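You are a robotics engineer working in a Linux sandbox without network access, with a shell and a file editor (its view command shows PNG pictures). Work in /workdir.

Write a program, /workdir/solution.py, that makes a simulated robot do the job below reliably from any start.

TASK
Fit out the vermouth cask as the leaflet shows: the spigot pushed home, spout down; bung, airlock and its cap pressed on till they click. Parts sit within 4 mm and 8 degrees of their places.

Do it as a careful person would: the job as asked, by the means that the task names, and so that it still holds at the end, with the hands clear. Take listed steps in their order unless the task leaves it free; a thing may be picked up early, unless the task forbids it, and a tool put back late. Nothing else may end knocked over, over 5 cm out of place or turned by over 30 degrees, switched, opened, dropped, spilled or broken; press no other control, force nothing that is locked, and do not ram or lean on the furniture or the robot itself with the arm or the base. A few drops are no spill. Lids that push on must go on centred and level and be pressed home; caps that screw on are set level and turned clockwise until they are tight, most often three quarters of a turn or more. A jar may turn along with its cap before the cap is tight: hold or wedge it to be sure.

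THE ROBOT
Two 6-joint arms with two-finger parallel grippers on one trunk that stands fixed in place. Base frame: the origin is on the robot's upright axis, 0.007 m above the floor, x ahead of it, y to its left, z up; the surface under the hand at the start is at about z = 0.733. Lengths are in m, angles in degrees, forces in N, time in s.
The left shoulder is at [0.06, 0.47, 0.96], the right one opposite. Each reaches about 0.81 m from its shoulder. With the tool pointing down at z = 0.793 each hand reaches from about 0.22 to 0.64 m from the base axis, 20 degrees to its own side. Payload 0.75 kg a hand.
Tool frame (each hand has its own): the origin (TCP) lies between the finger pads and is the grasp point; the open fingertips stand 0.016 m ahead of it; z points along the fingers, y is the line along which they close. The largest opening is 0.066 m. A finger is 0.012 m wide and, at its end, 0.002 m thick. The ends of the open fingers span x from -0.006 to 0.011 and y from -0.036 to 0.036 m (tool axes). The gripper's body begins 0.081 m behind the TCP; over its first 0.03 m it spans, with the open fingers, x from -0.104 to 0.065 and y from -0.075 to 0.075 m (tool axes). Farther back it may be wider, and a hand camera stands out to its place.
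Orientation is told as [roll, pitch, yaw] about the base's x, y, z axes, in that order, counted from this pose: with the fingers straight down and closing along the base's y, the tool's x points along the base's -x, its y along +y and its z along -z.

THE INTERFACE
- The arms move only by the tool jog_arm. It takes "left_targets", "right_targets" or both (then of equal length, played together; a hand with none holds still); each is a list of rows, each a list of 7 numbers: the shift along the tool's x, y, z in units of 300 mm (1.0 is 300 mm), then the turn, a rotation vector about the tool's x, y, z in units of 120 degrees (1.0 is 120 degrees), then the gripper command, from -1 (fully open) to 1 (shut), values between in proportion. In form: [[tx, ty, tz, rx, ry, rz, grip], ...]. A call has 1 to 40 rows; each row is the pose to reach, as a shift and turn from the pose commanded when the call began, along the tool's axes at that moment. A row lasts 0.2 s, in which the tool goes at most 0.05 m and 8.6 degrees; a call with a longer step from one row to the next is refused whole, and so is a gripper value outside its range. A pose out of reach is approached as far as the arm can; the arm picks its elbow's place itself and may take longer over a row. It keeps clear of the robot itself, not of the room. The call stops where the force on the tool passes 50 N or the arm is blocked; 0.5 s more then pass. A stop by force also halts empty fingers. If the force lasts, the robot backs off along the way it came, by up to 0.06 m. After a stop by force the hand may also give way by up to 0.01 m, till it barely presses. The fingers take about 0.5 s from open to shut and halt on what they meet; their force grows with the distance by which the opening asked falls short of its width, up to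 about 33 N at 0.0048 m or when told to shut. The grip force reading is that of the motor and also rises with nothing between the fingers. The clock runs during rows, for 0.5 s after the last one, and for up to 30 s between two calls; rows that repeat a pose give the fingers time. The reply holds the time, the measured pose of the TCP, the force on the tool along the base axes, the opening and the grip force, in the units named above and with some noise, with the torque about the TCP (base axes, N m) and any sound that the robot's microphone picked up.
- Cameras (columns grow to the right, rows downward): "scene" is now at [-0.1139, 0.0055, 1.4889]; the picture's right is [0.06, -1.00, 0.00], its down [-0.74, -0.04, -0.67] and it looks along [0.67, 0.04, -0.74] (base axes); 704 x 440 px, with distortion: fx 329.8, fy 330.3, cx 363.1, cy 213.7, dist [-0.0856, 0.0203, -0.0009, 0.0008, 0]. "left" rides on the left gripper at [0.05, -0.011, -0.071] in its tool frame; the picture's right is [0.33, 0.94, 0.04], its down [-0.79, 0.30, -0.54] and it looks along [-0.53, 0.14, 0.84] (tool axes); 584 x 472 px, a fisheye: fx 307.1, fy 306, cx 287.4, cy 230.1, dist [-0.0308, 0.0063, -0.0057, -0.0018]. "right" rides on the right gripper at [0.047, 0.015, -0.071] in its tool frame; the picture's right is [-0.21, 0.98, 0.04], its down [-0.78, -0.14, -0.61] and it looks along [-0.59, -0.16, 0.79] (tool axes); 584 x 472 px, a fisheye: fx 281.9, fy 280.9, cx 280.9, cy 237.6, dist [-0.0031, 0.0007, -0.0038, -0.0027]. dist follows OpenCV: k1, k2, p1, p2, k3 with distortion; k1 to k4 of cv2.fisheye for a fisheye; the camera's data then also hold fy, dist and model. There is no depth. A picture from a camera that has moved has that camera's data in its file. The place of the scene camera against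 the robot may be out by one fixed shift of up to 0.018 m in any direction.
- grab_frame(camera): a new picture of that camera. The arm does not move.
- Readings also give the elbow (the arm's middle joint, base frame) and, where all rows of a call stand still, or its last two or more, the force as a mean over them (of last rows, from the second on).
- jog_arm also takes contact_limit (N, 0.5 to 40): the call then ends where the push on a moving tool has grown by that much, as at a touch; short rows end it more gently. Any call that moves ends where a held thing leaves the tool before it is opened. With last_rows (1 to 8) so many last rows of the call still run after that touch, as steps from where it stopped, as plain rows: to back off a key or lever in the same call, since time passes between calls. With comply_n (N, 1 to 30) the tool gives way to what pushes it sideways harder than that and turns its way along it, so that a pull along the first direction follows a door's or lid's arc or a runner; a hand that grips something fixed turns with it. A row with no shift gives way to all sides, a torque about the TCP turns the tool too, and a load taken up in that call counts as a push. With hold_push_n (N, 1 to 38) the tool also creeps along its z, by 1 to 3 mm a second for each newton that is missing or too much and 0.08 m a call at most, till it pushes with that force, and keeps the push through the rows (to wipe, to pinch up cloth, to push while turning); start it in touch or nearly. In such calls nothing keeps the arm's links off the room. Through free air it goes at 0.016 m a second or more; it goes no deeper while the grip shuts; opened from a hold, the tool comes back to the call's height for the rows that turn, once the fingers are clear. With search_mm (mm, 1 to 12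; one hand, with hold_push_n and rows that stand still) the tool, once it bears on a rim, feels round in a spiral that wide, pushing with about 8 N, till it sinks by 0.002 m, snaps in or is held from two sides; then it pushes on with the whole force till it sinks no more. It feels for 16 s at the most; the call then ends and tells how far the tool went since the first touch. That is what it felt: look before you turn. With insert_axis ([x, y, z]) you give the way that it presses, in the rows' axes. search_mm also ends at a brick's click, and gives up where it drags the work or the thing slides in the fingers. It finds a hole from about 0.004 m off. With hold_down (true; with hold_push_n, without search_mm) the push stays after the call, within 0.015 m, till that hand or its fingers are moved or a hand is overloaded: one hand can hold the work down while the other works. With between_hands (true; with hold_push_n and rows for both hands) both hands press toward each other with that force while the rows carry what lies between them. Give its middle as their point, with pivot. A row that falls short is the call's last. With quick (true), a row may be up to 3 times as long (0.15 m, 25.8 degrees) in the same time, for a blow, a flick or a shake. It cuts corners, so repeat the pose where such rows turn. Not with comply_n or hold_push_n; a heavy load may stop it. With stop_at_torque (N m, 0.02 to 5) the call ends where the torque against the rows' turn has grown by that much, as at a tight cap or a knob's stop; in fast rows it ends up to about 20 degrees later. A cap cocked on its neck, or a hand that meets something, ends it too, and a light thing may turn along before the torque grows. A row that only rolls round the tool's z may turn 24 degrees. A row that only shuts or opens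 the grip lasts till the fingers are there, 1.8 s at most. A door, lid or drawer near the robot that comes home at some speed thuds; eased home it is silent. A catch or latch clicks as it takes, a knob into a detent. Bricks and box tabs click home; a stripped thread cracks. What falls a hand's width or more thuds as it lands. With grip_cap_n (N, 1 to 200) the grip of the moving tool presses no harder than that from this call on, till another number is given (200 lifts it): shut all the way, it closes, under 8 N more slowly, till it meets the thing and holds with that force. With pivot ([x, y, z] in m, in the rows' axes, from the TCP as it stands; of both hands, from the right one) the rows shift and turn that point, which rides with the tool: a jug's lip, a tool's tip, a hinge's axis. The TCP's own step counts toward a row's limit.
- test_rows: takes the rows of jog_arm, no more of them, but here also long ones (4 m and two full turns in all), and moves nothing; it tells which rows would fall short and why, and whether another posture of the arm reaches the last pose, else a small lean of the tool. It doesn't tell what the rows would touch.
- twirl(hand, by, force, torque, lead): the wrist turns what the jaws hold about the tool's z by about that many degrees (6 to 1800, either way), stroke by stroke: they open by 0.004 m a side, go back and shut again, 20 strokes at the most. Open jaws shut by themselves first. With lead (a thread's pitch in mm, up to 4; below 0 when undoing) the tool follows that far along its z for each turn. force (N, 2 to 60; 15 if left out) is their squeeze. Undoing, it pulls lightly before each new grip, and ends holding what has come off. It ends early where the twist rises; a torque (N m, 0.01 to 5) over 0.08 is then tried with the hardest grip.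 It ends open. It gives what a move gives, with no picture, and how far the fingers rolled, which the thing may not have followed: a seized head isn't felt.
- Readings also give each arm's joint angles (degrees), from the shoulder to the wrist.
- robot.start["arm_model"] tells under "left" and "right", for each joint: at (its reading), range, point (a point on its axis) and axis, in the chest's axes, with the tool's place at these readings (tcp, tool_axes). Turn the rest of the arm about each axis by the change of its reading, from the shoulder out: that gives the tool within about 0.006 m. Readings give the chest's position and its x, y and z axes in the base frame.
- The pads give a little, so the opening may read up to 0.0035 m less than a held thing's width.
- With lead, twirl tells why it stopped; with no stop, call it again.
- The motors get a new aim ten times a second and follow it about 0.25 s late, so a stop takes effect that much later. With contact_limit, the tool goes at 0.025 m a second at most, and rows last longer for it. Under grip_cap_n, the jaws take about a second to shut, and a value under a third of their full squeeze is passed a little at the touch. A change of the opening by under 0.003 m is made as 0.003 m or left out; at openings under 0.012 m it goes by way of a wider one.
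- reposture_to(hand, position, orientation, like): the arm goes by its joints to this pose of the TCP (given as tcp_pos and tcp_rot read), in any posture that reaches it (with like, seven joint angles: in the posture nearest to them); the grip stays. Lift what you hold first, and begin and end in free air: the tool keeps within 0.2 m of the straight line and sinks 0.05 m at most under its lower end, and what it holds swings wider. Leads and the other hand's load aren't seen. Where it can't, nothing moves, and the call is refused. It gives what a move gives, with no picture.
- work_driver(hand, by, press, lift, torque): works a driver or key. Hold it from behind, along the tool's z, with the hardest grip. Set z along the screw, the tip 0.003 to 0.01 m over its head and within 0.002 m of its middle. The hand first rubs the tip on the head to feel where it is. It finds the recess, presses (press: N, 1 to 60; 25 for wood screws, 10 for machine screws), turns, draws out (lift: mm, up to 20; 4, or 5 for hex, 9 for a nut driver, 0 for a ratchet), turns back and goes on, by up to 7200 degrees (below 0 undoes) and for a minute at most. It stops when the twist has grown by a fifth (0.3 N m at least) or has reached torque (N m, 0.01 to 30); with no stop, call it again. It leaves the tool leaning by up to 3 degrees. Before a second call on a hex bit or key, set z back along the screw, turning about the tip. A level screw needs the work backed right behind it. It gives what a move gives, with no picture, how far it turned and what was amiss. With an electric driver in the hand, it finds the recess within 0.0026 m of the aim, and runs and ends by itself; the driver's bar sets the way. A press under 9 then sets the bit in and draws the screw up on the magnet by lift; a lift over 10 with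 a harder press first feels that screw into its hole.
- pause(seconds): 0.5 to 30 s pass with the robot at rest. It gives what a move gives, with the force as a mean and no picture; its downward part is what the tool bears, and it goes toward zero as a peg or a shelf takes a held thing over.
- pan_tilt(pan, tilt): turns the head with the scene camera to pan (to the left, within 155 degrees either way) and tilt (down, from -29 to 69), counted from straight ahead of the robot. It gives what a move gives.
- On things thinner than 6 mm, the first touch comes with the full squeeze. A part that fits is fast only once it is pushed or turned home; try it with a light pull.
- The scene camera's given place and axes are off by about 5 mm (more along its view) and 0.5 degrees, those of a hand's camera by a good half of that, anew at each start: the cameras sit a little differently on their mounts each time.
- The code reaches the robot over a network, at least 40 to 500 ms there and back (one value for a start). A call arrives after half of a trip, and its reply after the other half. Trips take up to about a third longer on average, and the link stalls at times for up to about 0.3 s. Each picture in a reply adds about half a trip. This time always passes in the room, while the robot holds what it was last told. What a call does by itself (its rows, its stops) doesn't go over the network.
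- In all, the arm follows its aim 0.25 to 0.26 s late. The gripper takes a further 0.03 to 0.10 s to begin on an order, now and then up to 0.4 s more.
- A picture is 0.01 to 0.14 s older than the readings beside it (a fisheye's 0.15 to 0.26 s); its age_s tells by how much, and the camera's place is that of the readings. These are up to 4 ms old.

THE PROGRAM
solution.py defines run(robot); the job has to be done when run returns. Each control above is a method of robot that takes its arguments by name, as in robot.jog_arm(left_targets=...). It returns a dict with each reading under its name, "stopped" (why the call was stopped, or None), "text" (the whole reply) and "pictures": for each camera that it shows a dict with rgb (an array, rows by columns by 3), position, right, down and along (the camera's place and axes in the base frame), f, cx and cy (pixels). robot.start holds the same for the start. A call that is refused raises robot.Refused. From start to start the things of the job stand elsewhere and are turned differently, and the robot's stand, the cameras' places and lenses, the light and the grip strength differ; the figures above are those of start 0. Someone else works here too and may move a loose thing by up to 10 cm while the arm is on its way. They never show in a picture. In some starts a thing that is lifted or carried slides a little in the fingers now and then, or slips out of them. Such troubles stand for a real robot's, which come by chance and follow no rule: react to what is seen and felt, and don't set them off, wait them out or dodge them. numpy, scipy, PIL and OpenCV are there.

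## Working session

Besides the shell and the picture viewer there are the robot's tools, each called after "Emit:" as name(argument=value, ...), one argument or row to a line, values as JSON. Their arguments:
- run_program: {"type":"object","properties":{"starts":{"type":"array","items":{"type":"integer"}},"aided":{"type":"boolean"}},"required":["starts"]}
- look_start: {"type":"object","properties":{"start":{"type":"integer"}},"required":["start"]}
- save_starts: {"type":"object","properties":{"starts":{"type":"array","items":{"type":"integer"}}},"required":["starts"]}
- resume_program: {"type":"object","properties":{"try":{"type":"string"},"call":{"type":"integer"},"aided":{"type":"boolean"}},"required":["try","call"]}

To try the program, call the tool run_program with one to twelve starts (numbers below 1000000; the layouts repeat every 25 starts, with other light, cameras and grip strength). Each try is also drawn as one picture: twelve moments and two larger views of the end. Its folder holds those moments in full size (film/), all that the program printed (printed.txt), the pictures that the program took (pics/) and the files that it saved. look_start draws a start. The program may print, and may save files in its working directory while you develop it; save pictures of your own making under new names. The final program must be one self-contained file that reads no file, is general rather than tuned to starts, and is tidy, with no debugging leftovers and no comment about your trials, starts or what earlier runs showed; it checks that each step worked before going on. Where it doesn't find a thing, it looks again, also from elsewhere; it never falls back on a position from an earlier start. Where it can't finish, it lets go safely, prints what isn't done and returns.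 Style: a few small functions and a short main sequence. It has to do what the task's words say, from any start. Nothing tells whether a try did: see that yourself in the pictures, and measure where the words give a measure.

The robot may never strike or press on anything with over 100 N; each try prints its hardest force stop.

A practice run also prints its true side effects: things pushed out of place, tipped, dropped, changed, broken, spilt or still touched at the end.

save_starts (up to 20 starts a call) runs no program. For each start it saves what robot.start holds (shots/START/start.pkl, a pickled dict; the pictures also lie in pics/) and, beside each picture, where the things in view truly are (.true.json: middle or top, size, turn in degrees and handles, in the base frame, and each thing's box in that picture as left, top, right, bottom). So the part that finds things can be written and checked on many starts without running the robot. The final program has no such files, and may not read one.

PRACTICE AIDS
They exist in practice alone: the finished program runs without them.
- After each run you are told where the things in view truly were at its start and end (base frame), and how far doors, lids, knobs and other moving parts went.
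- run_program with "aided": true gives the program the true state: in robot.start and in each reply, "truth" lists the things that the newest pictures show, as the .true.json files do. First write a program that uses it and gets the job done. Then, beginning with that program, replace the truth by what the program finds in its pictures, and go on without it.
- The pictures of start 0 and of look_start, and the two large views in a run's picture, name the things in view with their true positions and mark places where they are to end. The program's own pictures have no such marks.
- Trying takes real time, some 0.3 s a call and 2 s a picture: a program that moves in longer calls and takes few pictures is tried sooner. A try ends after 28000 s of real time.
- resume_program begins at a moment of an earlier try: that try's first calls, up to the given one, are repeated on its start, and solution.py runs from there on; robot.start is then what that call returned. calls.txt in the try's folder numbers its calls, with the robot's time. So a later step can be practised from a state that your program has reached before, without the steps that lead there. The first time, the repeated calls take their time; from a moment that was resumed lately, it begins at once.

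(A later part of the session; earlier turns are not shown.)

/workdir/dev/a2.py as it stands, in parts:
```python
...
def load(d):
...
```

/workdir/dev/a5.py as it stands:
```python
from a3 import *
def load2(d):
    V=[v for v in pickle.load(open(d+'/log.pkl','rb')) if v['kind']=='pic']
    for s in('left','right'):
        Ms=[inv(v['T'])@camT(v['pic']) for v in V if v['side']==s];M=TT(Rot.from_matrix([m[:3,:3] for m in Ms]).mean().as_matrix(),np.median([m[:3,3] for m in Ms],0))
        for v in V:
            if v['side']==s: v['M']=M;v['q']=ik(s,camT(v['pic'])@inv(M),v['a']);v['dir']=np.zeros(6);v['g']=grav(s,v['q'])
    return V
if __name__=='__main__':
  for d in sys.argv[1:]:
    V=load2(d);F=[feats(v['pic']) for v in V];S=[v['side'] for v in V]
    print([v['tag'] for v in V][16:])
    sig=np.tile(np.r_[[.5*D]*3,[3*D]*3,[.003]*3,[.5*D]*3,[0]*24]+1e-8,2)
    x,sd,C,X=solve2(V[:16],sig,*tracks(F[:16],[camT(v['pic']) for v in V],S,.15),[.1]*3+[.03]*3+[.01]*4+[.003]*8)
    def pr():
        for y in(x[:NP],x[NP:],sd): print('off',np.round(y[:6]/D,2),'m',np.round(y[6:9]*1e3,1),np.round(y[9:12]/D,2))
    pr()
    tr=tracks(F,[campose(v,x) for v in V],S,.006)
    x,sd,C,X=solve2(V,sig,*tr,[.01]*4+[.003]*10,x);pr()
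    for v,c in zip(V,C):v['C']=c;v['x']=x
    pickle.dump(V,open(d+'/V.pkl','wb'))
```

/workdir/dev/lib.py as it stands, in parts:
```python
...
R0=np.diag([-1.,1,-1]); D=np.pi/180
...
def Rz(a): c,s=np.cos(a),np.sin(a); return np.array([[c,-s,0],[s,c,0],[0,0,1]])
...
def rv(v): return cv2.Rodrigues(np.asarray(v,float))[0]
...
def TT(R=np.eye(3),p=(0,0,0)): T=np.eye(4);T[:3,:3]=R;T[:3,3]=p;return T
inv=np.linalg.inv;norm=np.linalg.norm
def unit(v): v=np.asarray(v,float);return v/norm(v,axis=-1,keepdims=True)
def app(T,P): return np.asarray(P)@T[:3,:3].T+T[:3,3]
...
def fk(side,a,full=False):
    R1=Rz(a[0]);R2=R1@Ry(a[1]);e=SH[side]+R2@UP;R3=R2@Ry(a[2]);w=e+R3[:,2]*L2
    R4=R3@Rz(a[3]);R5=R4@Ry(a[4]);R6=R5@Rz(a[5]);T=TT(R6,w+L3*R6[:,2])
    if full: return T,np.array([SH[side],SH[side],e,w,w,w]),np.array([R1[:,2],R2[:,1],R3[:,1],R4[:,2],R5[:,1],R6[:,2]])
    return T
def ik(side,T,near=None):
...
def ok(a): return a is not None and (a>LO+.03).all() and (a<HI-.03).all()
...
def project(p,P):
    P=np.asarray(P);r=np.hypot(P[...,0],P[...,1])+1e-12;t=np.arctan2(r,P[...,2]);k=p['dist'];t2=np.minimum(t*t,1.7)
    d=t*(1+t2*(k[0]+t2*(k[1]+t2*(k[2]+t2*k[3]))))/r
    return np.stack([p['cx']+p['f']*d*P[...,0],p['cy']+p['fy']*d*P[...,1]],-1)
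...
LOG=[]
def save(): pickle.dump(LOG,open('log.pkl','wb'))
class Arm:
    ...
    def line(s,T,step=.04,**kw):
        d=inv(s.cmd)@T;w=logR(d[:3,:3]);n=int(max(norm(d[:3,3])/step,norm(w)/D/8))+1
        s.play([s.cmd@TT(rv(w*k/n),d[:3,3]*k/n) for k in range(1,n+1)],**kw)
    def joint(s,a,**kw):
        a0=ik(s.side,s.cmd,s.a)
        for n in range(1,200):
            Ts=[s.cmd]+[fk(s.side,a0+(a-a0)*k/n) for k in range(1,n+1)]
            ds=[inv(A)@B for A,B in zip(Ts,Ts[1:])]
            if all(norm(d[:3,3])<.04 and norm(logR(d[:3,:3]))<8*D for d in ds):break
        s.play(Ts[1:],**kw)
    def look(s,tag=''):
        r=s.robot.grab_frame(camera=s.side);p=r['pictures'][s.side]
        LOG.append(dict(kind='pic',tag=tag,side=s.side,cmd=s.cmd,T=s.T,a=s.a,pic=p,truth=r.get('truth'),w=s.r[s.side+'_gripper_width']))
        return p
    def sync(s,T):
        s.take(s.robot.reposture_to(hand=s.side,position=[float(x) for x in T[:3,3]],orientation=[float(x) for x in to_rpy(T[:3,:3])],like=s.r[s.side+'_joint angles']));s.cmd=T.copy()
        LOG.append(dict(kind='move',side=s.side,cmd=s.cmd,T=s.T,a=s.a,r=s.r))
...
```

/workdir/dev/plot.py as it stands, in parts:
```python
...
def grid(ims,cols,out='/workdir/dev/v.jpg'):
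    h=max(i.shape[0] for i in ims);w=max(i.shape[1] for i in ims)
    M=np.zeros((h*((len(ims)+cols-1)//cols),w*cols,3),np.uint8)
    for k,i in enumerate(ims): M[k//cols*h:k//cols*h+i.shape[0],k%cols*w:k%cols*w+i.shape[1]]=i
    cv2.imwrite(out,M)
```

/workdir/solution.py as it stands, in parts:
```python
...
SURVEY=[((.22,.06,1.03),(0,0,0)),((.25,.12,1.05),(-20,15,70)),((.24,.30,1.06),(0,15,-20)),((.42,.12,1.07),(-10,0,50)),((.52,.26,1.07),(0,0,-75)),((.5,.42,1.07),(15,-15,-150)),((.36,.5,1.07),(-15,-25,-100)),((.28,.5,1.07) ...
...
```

View /workdir/dev/v.jpg

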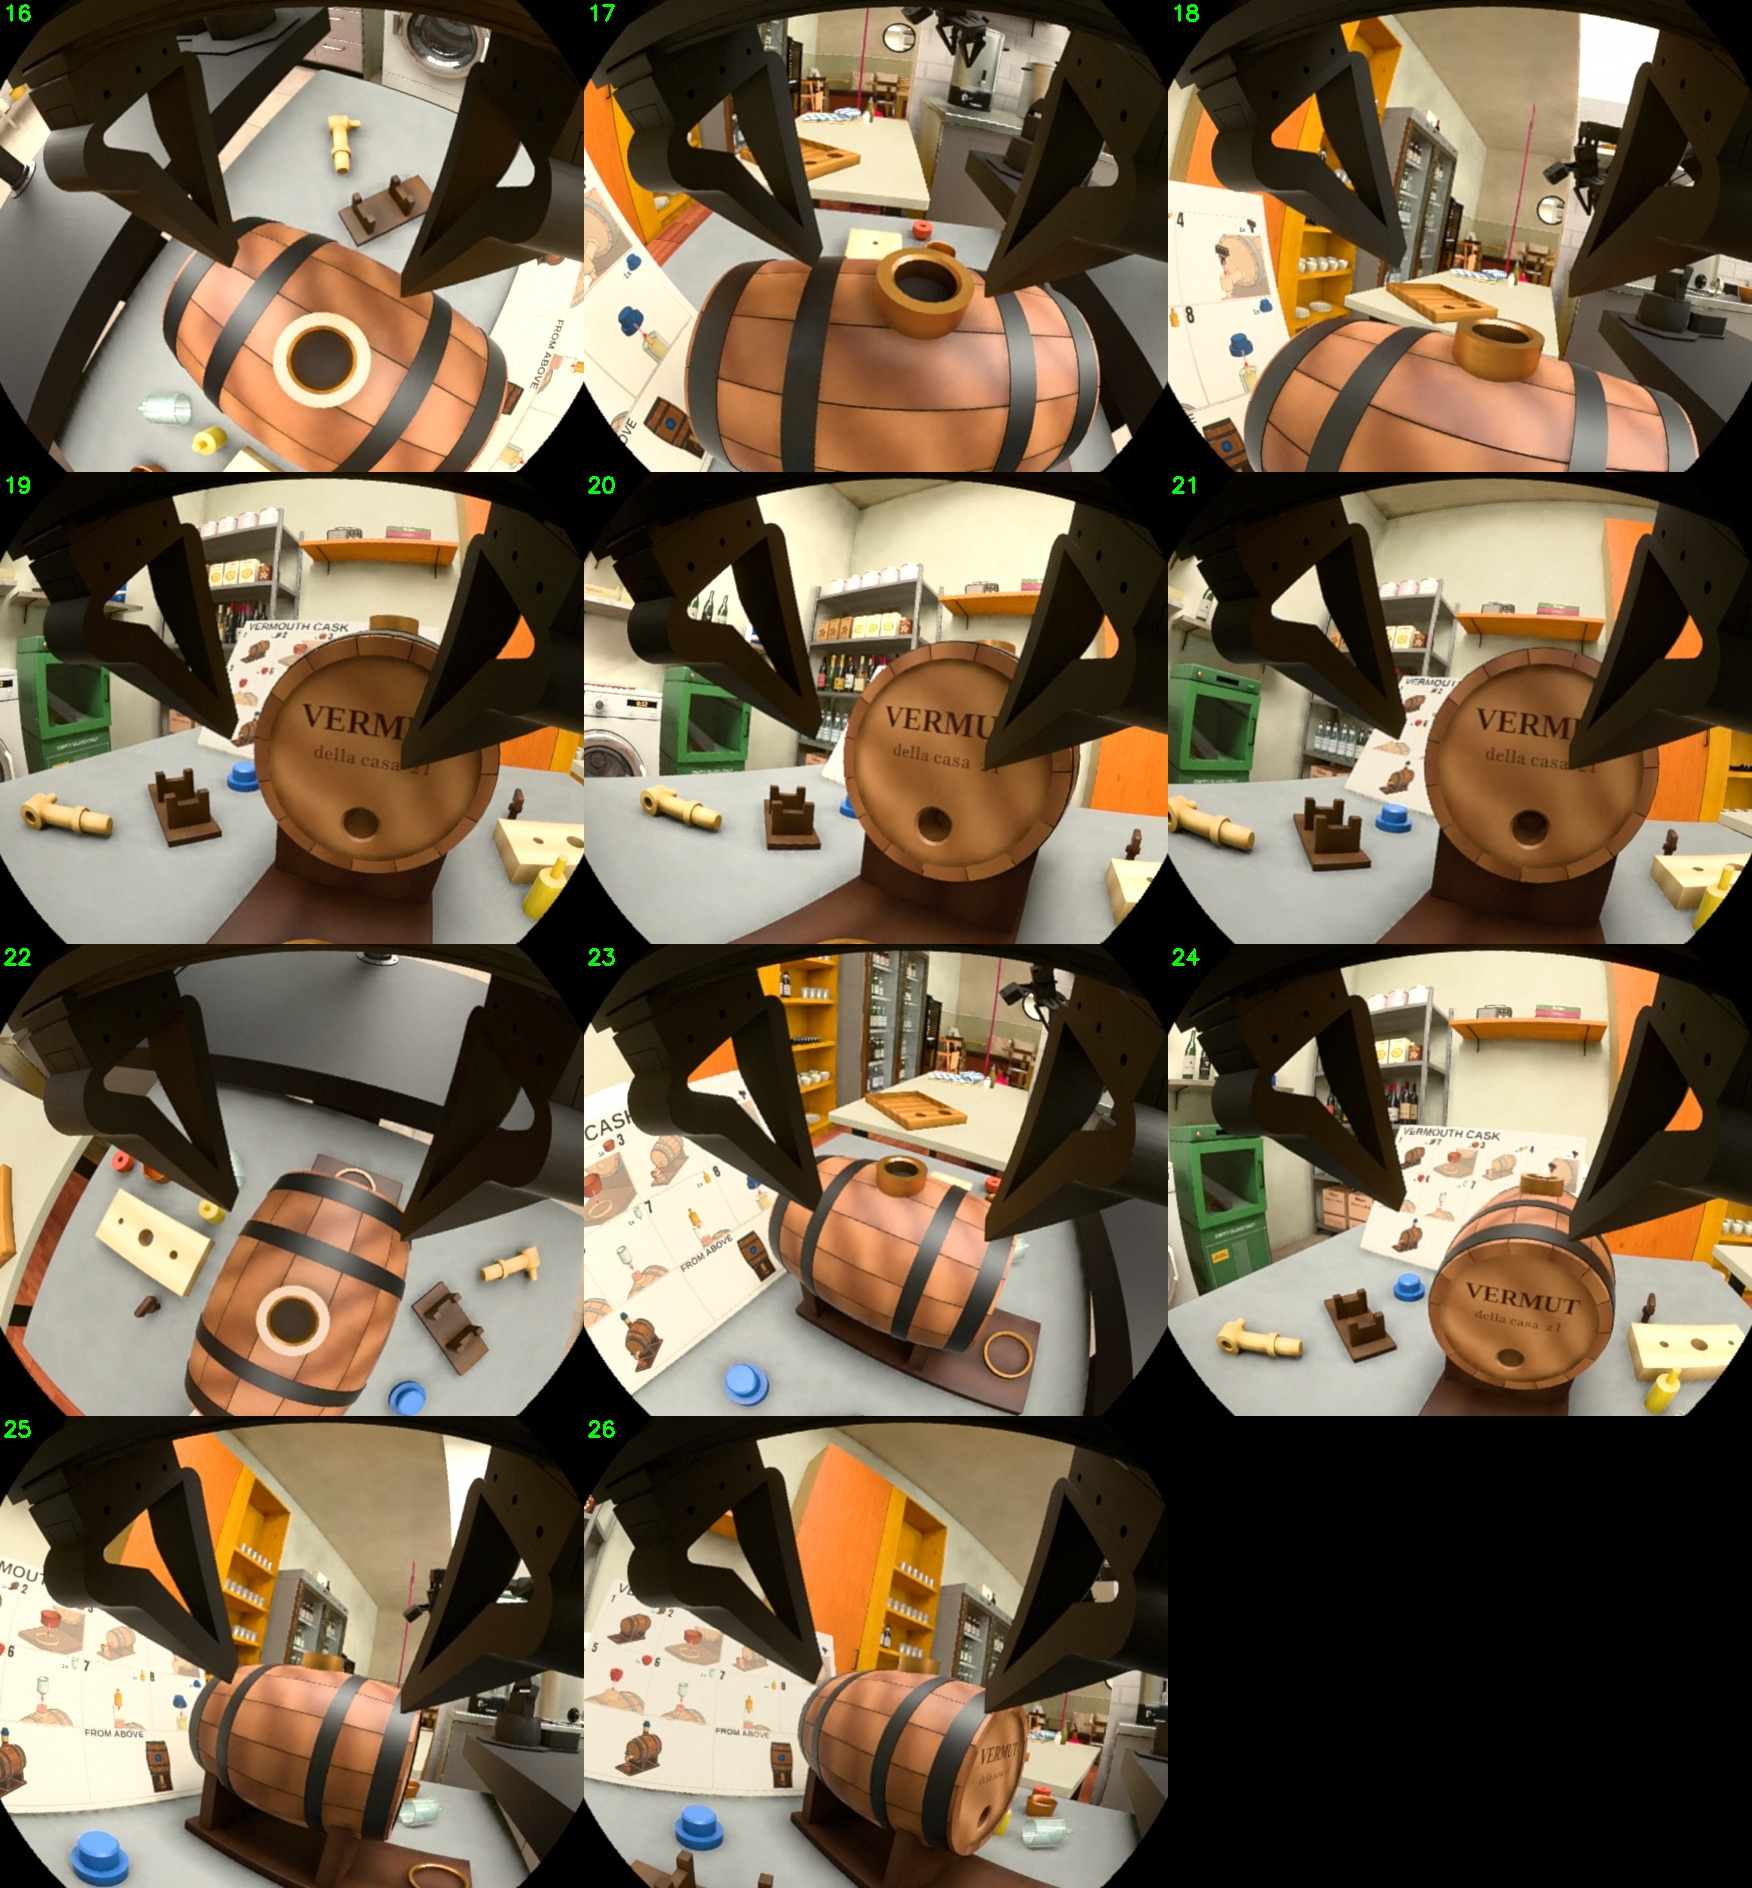

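Emit:
run_program(
  starts=[8,20,17],
  aided=true,
)

```text
start 8: the program ran to its end; ended at 434 s after 214 calls; force stops 0; side effects: none; picture: runs/009_start8/film.png
truly, at the start (base frame, m): vermouth cask middle [0.405, 0.203, 0.84], turned -91.0 degrees; wooden spigot middle [0.51, 0.485, 0.749], turned -36.0 degrees; spigot handle middle [0.289, -0.095, 0.756], turned -59.0 degrees; copper drip cup middle [0.325, 0.411, 0.749], turned -138.0 degrees; airlock float middle [0.371, 0.069, 0.762], turned -144.0 degrees; bored bung middle [0.431, -0.207, 0.749], turned 3.0 degrees; airlock body middle [0.593, 0.025, 0.755], turned 49.0 degrees; airlock cap middle [0.366, -0.214, 0.749], turned -87.0 degrees; tap rest middle [0.418, 0.379, 0.757], turned -136.0 degrees; fittings block middle [0.497, -0.112, 0.747], turned -45.0 degrees; leaflet middle [0.687, 0.3, 0.866], turned -85.0 degrees
truly, at the end (base frame, m): vermouth cask middle [0.405, 0.203, 0.84], turned -91.0 degrees; wooden spigot middle [0.51, 0.485, 0.749], turned -36.0 degrees; spigot handle middle [0.289, -0.095, 0.756], turned -59.0 degrees; copper drip cup middle [0.325, 0.411, 0.749], turned -138.0 degrees; airlock float middle [0.371, 0.069, 0.762], turned -144.0 degrees; bored bung middle [0.431, -0.207, 0.749], turned 3.0 degrees; airlock body middle [0.593, 0.025, 0.755], turned 49.0 degrees; airlock cap middle [0.366, -0.214, 0.749], turned -87.0 degrees

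start 20: the program ran to its end; ended at 474 s after 244 calls; force stops 0; side effects: none; picture: runs/009_start20/film.png
truly, at the start (base frame, m): vermouth cask middle [0.393, 0.057, 0.837], turned -94.0 degrees; wooden spigot middle [0.329, 0.319, 0.748], turned 116.0 degrees; spigot handle middle [0.525, -0.132, 0.755], turned -19.0 degrees; copper drip cup middle [0.337, -0.216, 0.748], turned 145.0 degrees; airlock float middle [0.372, -0.102, 0.761], turned -106.0 degrees; bored bung middle [0.351, -0.292, 0.748], turned 86.0 degrees; airlock body middle [0.299, -0.113, 0.754], turned -142.0 degrees; airlock cap middle [0.523, 0.218, 0.748], turned 86.0 degrees; tap rest middle [0.423, 0.247, 0.756], turned -127.0 degrees; fittings block middle [0.443, -0.179, 0.746], turned -94.0 degrees; leaflet middle [0.69, 0.168, 0.858], turned -98.0 degrees
truly, at the end (base frame, m): vermouth cask middle [0.393, 0.057, 0.837], turned -94.0 degrees; wooden spigot middle [0.273, 0.342, 0.748], turned 104.0 degrees; spigot handle middle [0.525, -0.132, 0.755], turned -19.0 degrees; copper drip cup middle [0.337, -0.216, 0.748], turned 145.0 degrees; airlock float middle [0.372, -0.102, 0.761], turned -106.0 degrees; bored bung middle [0.351, -0.292, 0.748], turned 86.0 degrees; airlock body middle [0.299, -0.113, 0.754], turned -142.0 degrees; airlock cap middle [0.523, 0.218, 0.748], turned 86.0 degrees

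start 17: the program ran to its end; ended at 429 s after 229 calls; force stops 0; side effects: none; picture: runs/009_start17/film.png
truly, at the start (base frame, m): vermouth cask middle [0.411, 0.058, 0.851], turned -79.0 degrees; wooden spigot middle [0.569, 0.241, 0.759], turned -49.0 degrees; spigot handle middle [0.435, -0.205, 0.767], turned 51.0 degrees; copper drip cup middle [0.303, 0.215, 0.76], turned 32.0 degrees; airlock float middle [0.395, -0.293, 0.773], turned -138.0 degrees; bored bung middle [0.349, -0.213, 0.76], turned 68.0 degrees; airlock body middle [0.315, -0.083, 0.766], turned 45.0 degrees; airlock cap middle [0.493, -0.067, 0.76], turned 30.0 degrees; fittings block middle [0.53, -0.219, 0.757], turned 97.0 degrees; tap rest middle [0.411, 0.27, 0.768], turned -108.0 degrees
truly, at the end (base frame, m): vermouth cask middle [0.411, 0.058, 0.851], turned -79.0 degrees; wooden spigot middle [0.569, 0.241, 0.759], turned -49.0 degrees; spigot handle middle [0.435, -0.205, 0.767], turned 51.0 degrees; copper drip cup middle [0.352, 0.149, 0.76], turned 34.0 degrees; airlock float middle [0.395, -0.293, 0.773], turned -138.0 degrees; bored bung middle [0.349, -0.213, 0.76], turned 68.0 degrees; airlock body middle [0.315, -0.083, 0.766], turned 45.0 degrees; airlock cap middle [0.493, -0.067, 0.76], turned 30.0 degrees
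```

```bash
cd /workdir; cp solution.py dev/closeup_run.py
python3 dev/a5.py runs/009_start{8,17,20} | grep med; cat > dev/a7.py <<'E'
from lib import *
from plot import *
def crop(v,c,half=.04,n=240,up=(0,0,1)):
    C=v['C'];z=unit(c-C[:3,3]);x=unit(np.cross(z,up));y=np.cross(z,x);g=np.linspace(-half,half,n)
    P=c+g[None,:,None]*x+g[:,None,None]*y
    uv=project(v['pic'],app(inv(C),P)).astype(np.float32)
    return cv2.remap(v['pic']['rgb'],uv,None,cv2.INTER_CUBIC)[...,::-1].copy()
if __name__=='__main__':
  ims=[]
  VV=sum([pickle.load(open(f'runs/009_start{s}/V.pkl','rb')) for s in(8,17,20)],[])
  for n in('wooden spigot','spigot handle','copper drip cup','airlock float','bored bung','airlock body','airlock cap'):
    L=[]
    for v in VV:
        t=[t for t in v['truth'] if t['name']==n]
        if v['tag']==n and t:
            c=np.array(t[0]['centre']);L.append((unit(c-v['C'][:3,3])[2],crop(v,c,max(t[0]['size'])*.62)))
    L.sort(key=lambda l:l[0]);ims+=[L[int(k)][1] for k in np.linspace(0,1,7)**.7*(len(L)-1)]
  grid(ims,7)
E
python3 dev/a7.py
```

```text
med px 0.2158 cost 106.3
med px 0.2504 cost 334.8
med px 0.2205 cost 94.5
med px 0.2493 cost 481.2
med px 0.2158 cost 120.9
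med px 0.2791 cost 593.5
```

View /workdir/dev/v.jpg

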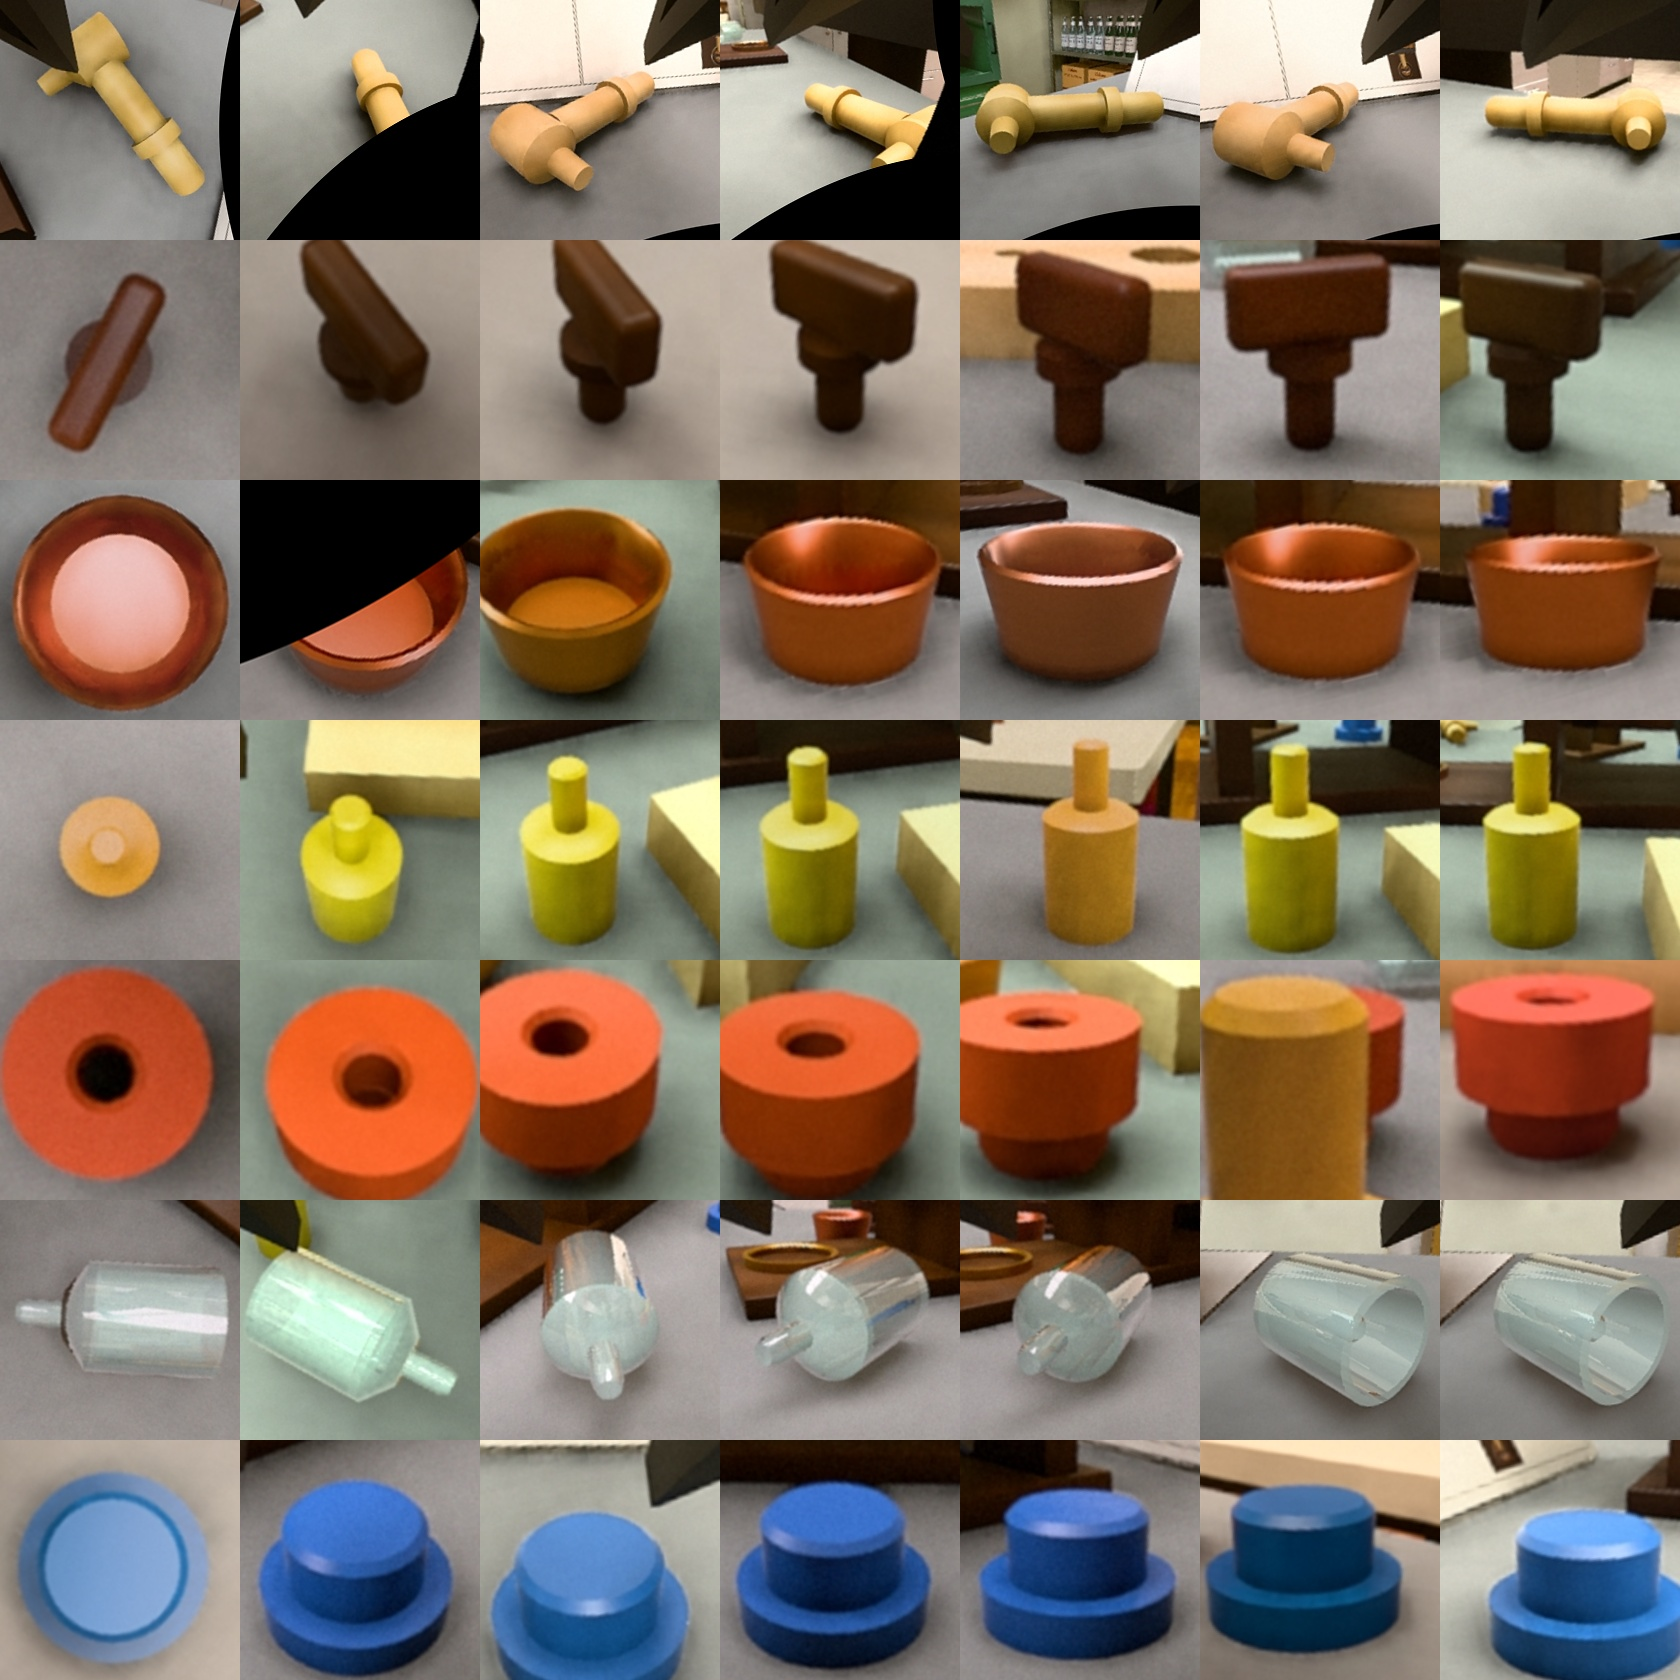

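```bash
cd /workdir; cat > dev/a8.py <<'E'
from lib import *
from plot import *
def ortho(v,o,ex,ey,xr,yr,res,step=10):
    gx=np.arange(xr[0],xr[1],res);gy=np.arange(yr[1],yr[0],-res)
    P=o+(gx[None,:,None]*ex+gy[:,None,None]*ey)/1e3
    im=cv2.remap(v['pic']['rgb'],project(v['pic'],app(inv(v['C']),P)).astype(np.float32),None,cv2.INTER_CUBIC)[...,::-1]
    im=(255*(im/255.)**.7).astype(np.uint8).copy();ov=im.copy()
    for x in range(-400,400,step):
        u=int(round((x-xr[0])/res));cv2.line(ov,(u,0),(u,9999),(255,255,0));w=int(round((yr[1]-x)/res));cv2.line(ov,(0,w),(9999,w),(255,255,0))
    im=cv2.addWeighted(im,.75,ov,.25,0)
    for x in range(-400,400,step*2):
        u=int(round((x-xr[0])/res));cv2.putText(im,str(x),(u-10,12),0,.35,(0,255,0));w=int(round((yr[1]-x)/res));cv2.putText(im,str(x),(0,w+4),0,.35,(0,255,0))
    return im
if __name__=='__main__':
    V=pickle.load(open('runs/008_start20/V.pkl','rb'));k=1.048;R=Rz(-4*D)*k;o=np.array([.393,.057,.734])
    X,Y,Z=R.T
    ims=[ortho(V[25],o,X,Z,(-150,160),(-10,210),.4),ortho(V[22],o+Z*.196,X,Y,(-150,160),(-100,100),.4),ortho(V[0],o+Z*.01,X,Y,(-150,160),(-100,100),.4),ortho(V[21],o-X*.036,Y,Z,(-150,160),(-10,210),.4)]
    grid(ims,2)
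    ims=[]
    for v in V[-6:]:
        T=fk('right',v['other']+v['x'][36:42]);d=(v['C'][:3,3]-T[:3,3])@T[:3,:3];print(d)
        ims.append(ortho(v,T[:3,3],T[:3,int(abs(d[0])>abs(d[1]))],-T[:3,2],(-120,120),(-30,260),.5))
    grid([ims[i] for i in(0,2,4,5)],4,'dev/v2.jpg')
E
python3 dev/a8.py
```

```text
[-0.0149  0.2805 -0.1512]
[-0.2047  0.1881 -0.1475]
[-0.277  -0.0129 -0.1469]
[-0.1862 -0.2039 -0.1478]
[ 0.2743  0.0158 -0.149 ]
[ 0.2744  0.014  -0.1494]
```

View /workdir/dev/v.jpg

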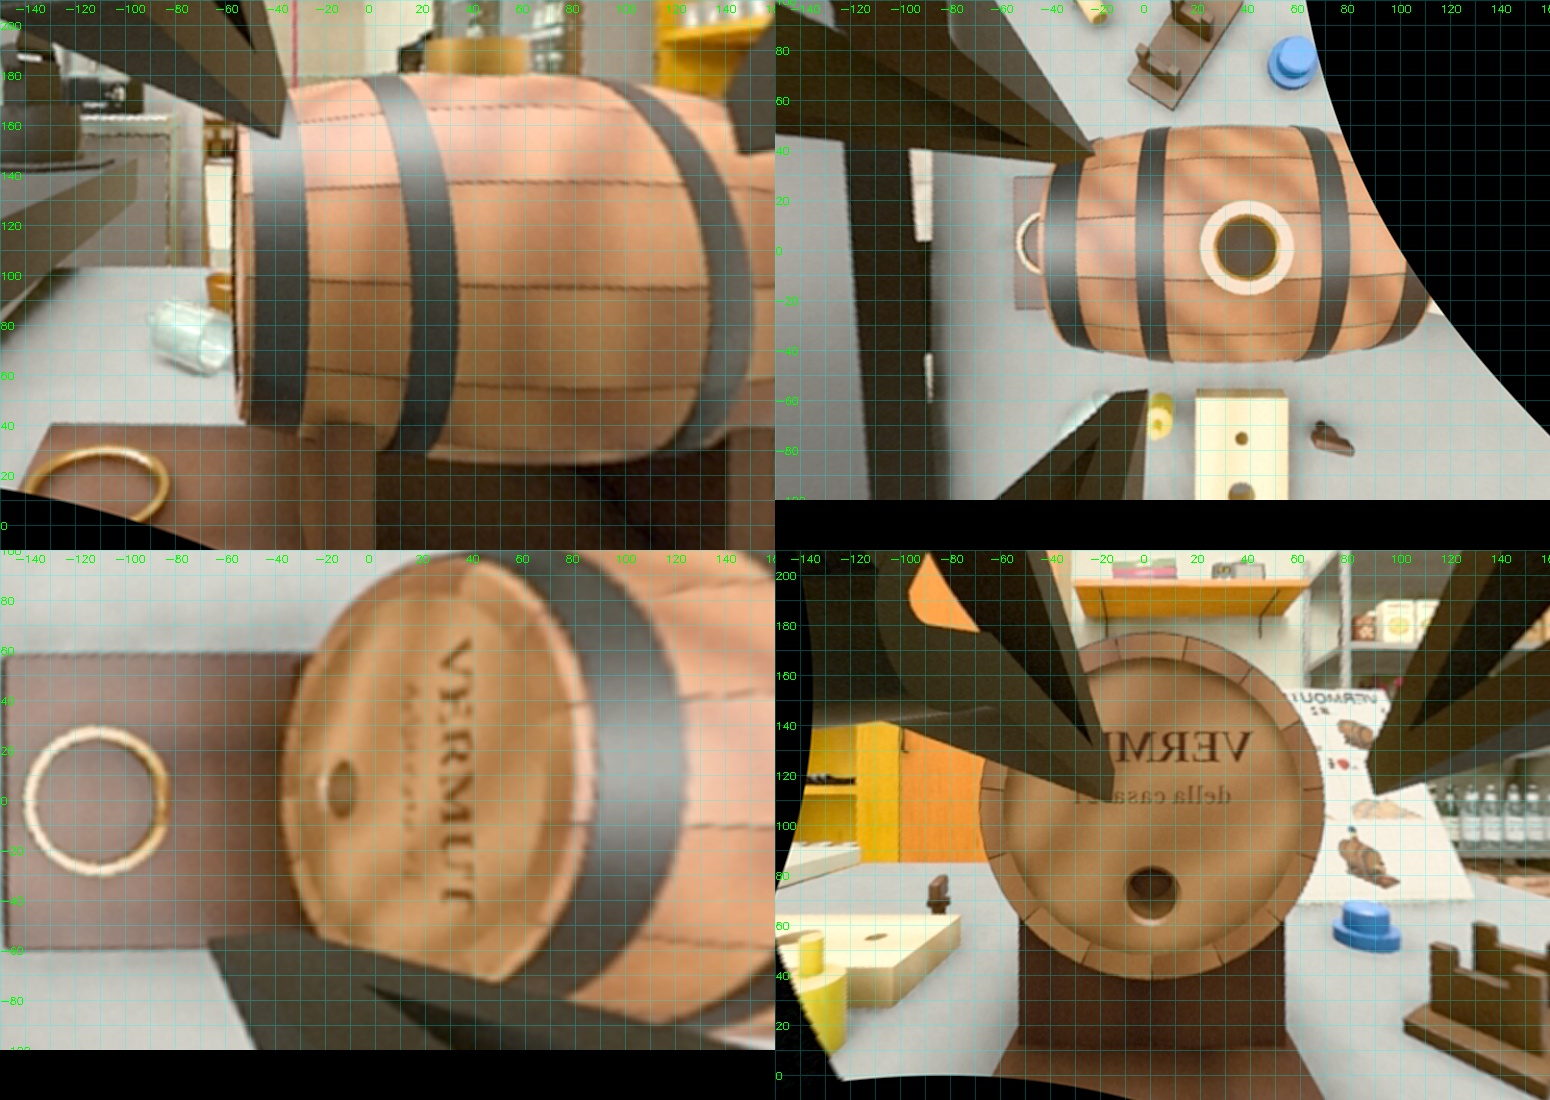

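View /workdir/dev/v2.jpg

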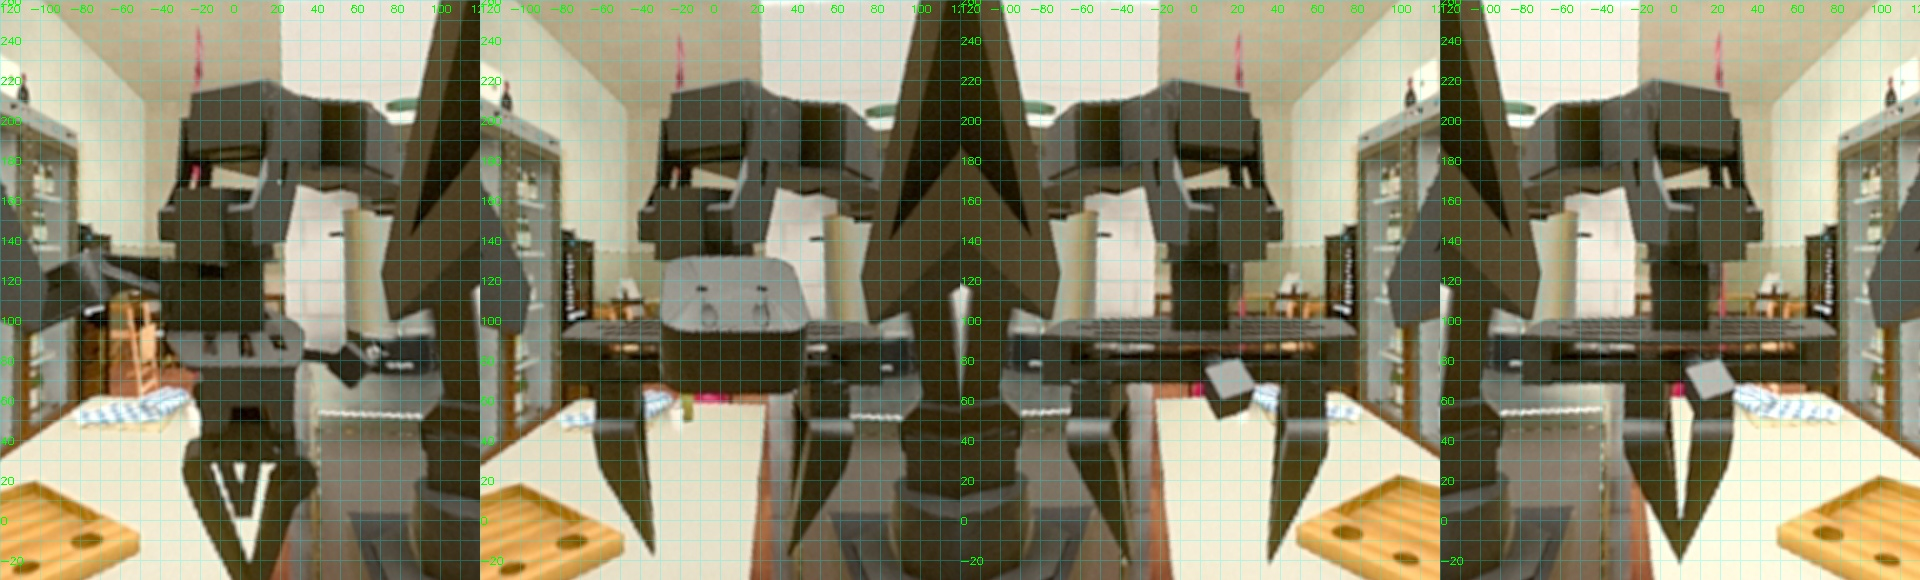

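```bash
cd /workdir
cat > solution.py <<'E'
import sys;sys.path.insert(0,'/workdir/dev')
from lib import *
SURVEY=[((.22,.06,1.03),(0,0,0)),((.25,.12,1.05),(-20,15,70)),((.24,.30,1.06),(0,15,-20)),((.42,.12,1.08),(-10,0,50)),((.52,.26,1.08),(0,0,-75)),((.5,.42,1.08),(15,-15,-150)),((.36,.5,1.08),(-15,-25,-100)),((.28,.5,1.07),(25,15,-10))]
def mirror(s,p,r):
    g=1 if s=='left' else -1
    return TT(rv(np.array([r[0]*g,r[1],0])*D)@Rz(r[2]*g*D)@R0,np.array(p)*[1,g,1])
def run(robot):
    A={s:Arm(robot,s) for s in('left','right')}
    LOG.append(dict(kind='start',r=robot.start))
    for s,arm in A.items():
        arm.sync(arm.T);arm.joint(ik(s,mirror(s,*SURVEY[2])))
    for s,arm in A.items():
        for v in SURVEY:
            a=ik(s,mirror(s,*v));assert ok(a),v
            arm.joint(a,hold=3);arm.look('survey')
    save()
E
```

```text
(no output)
```

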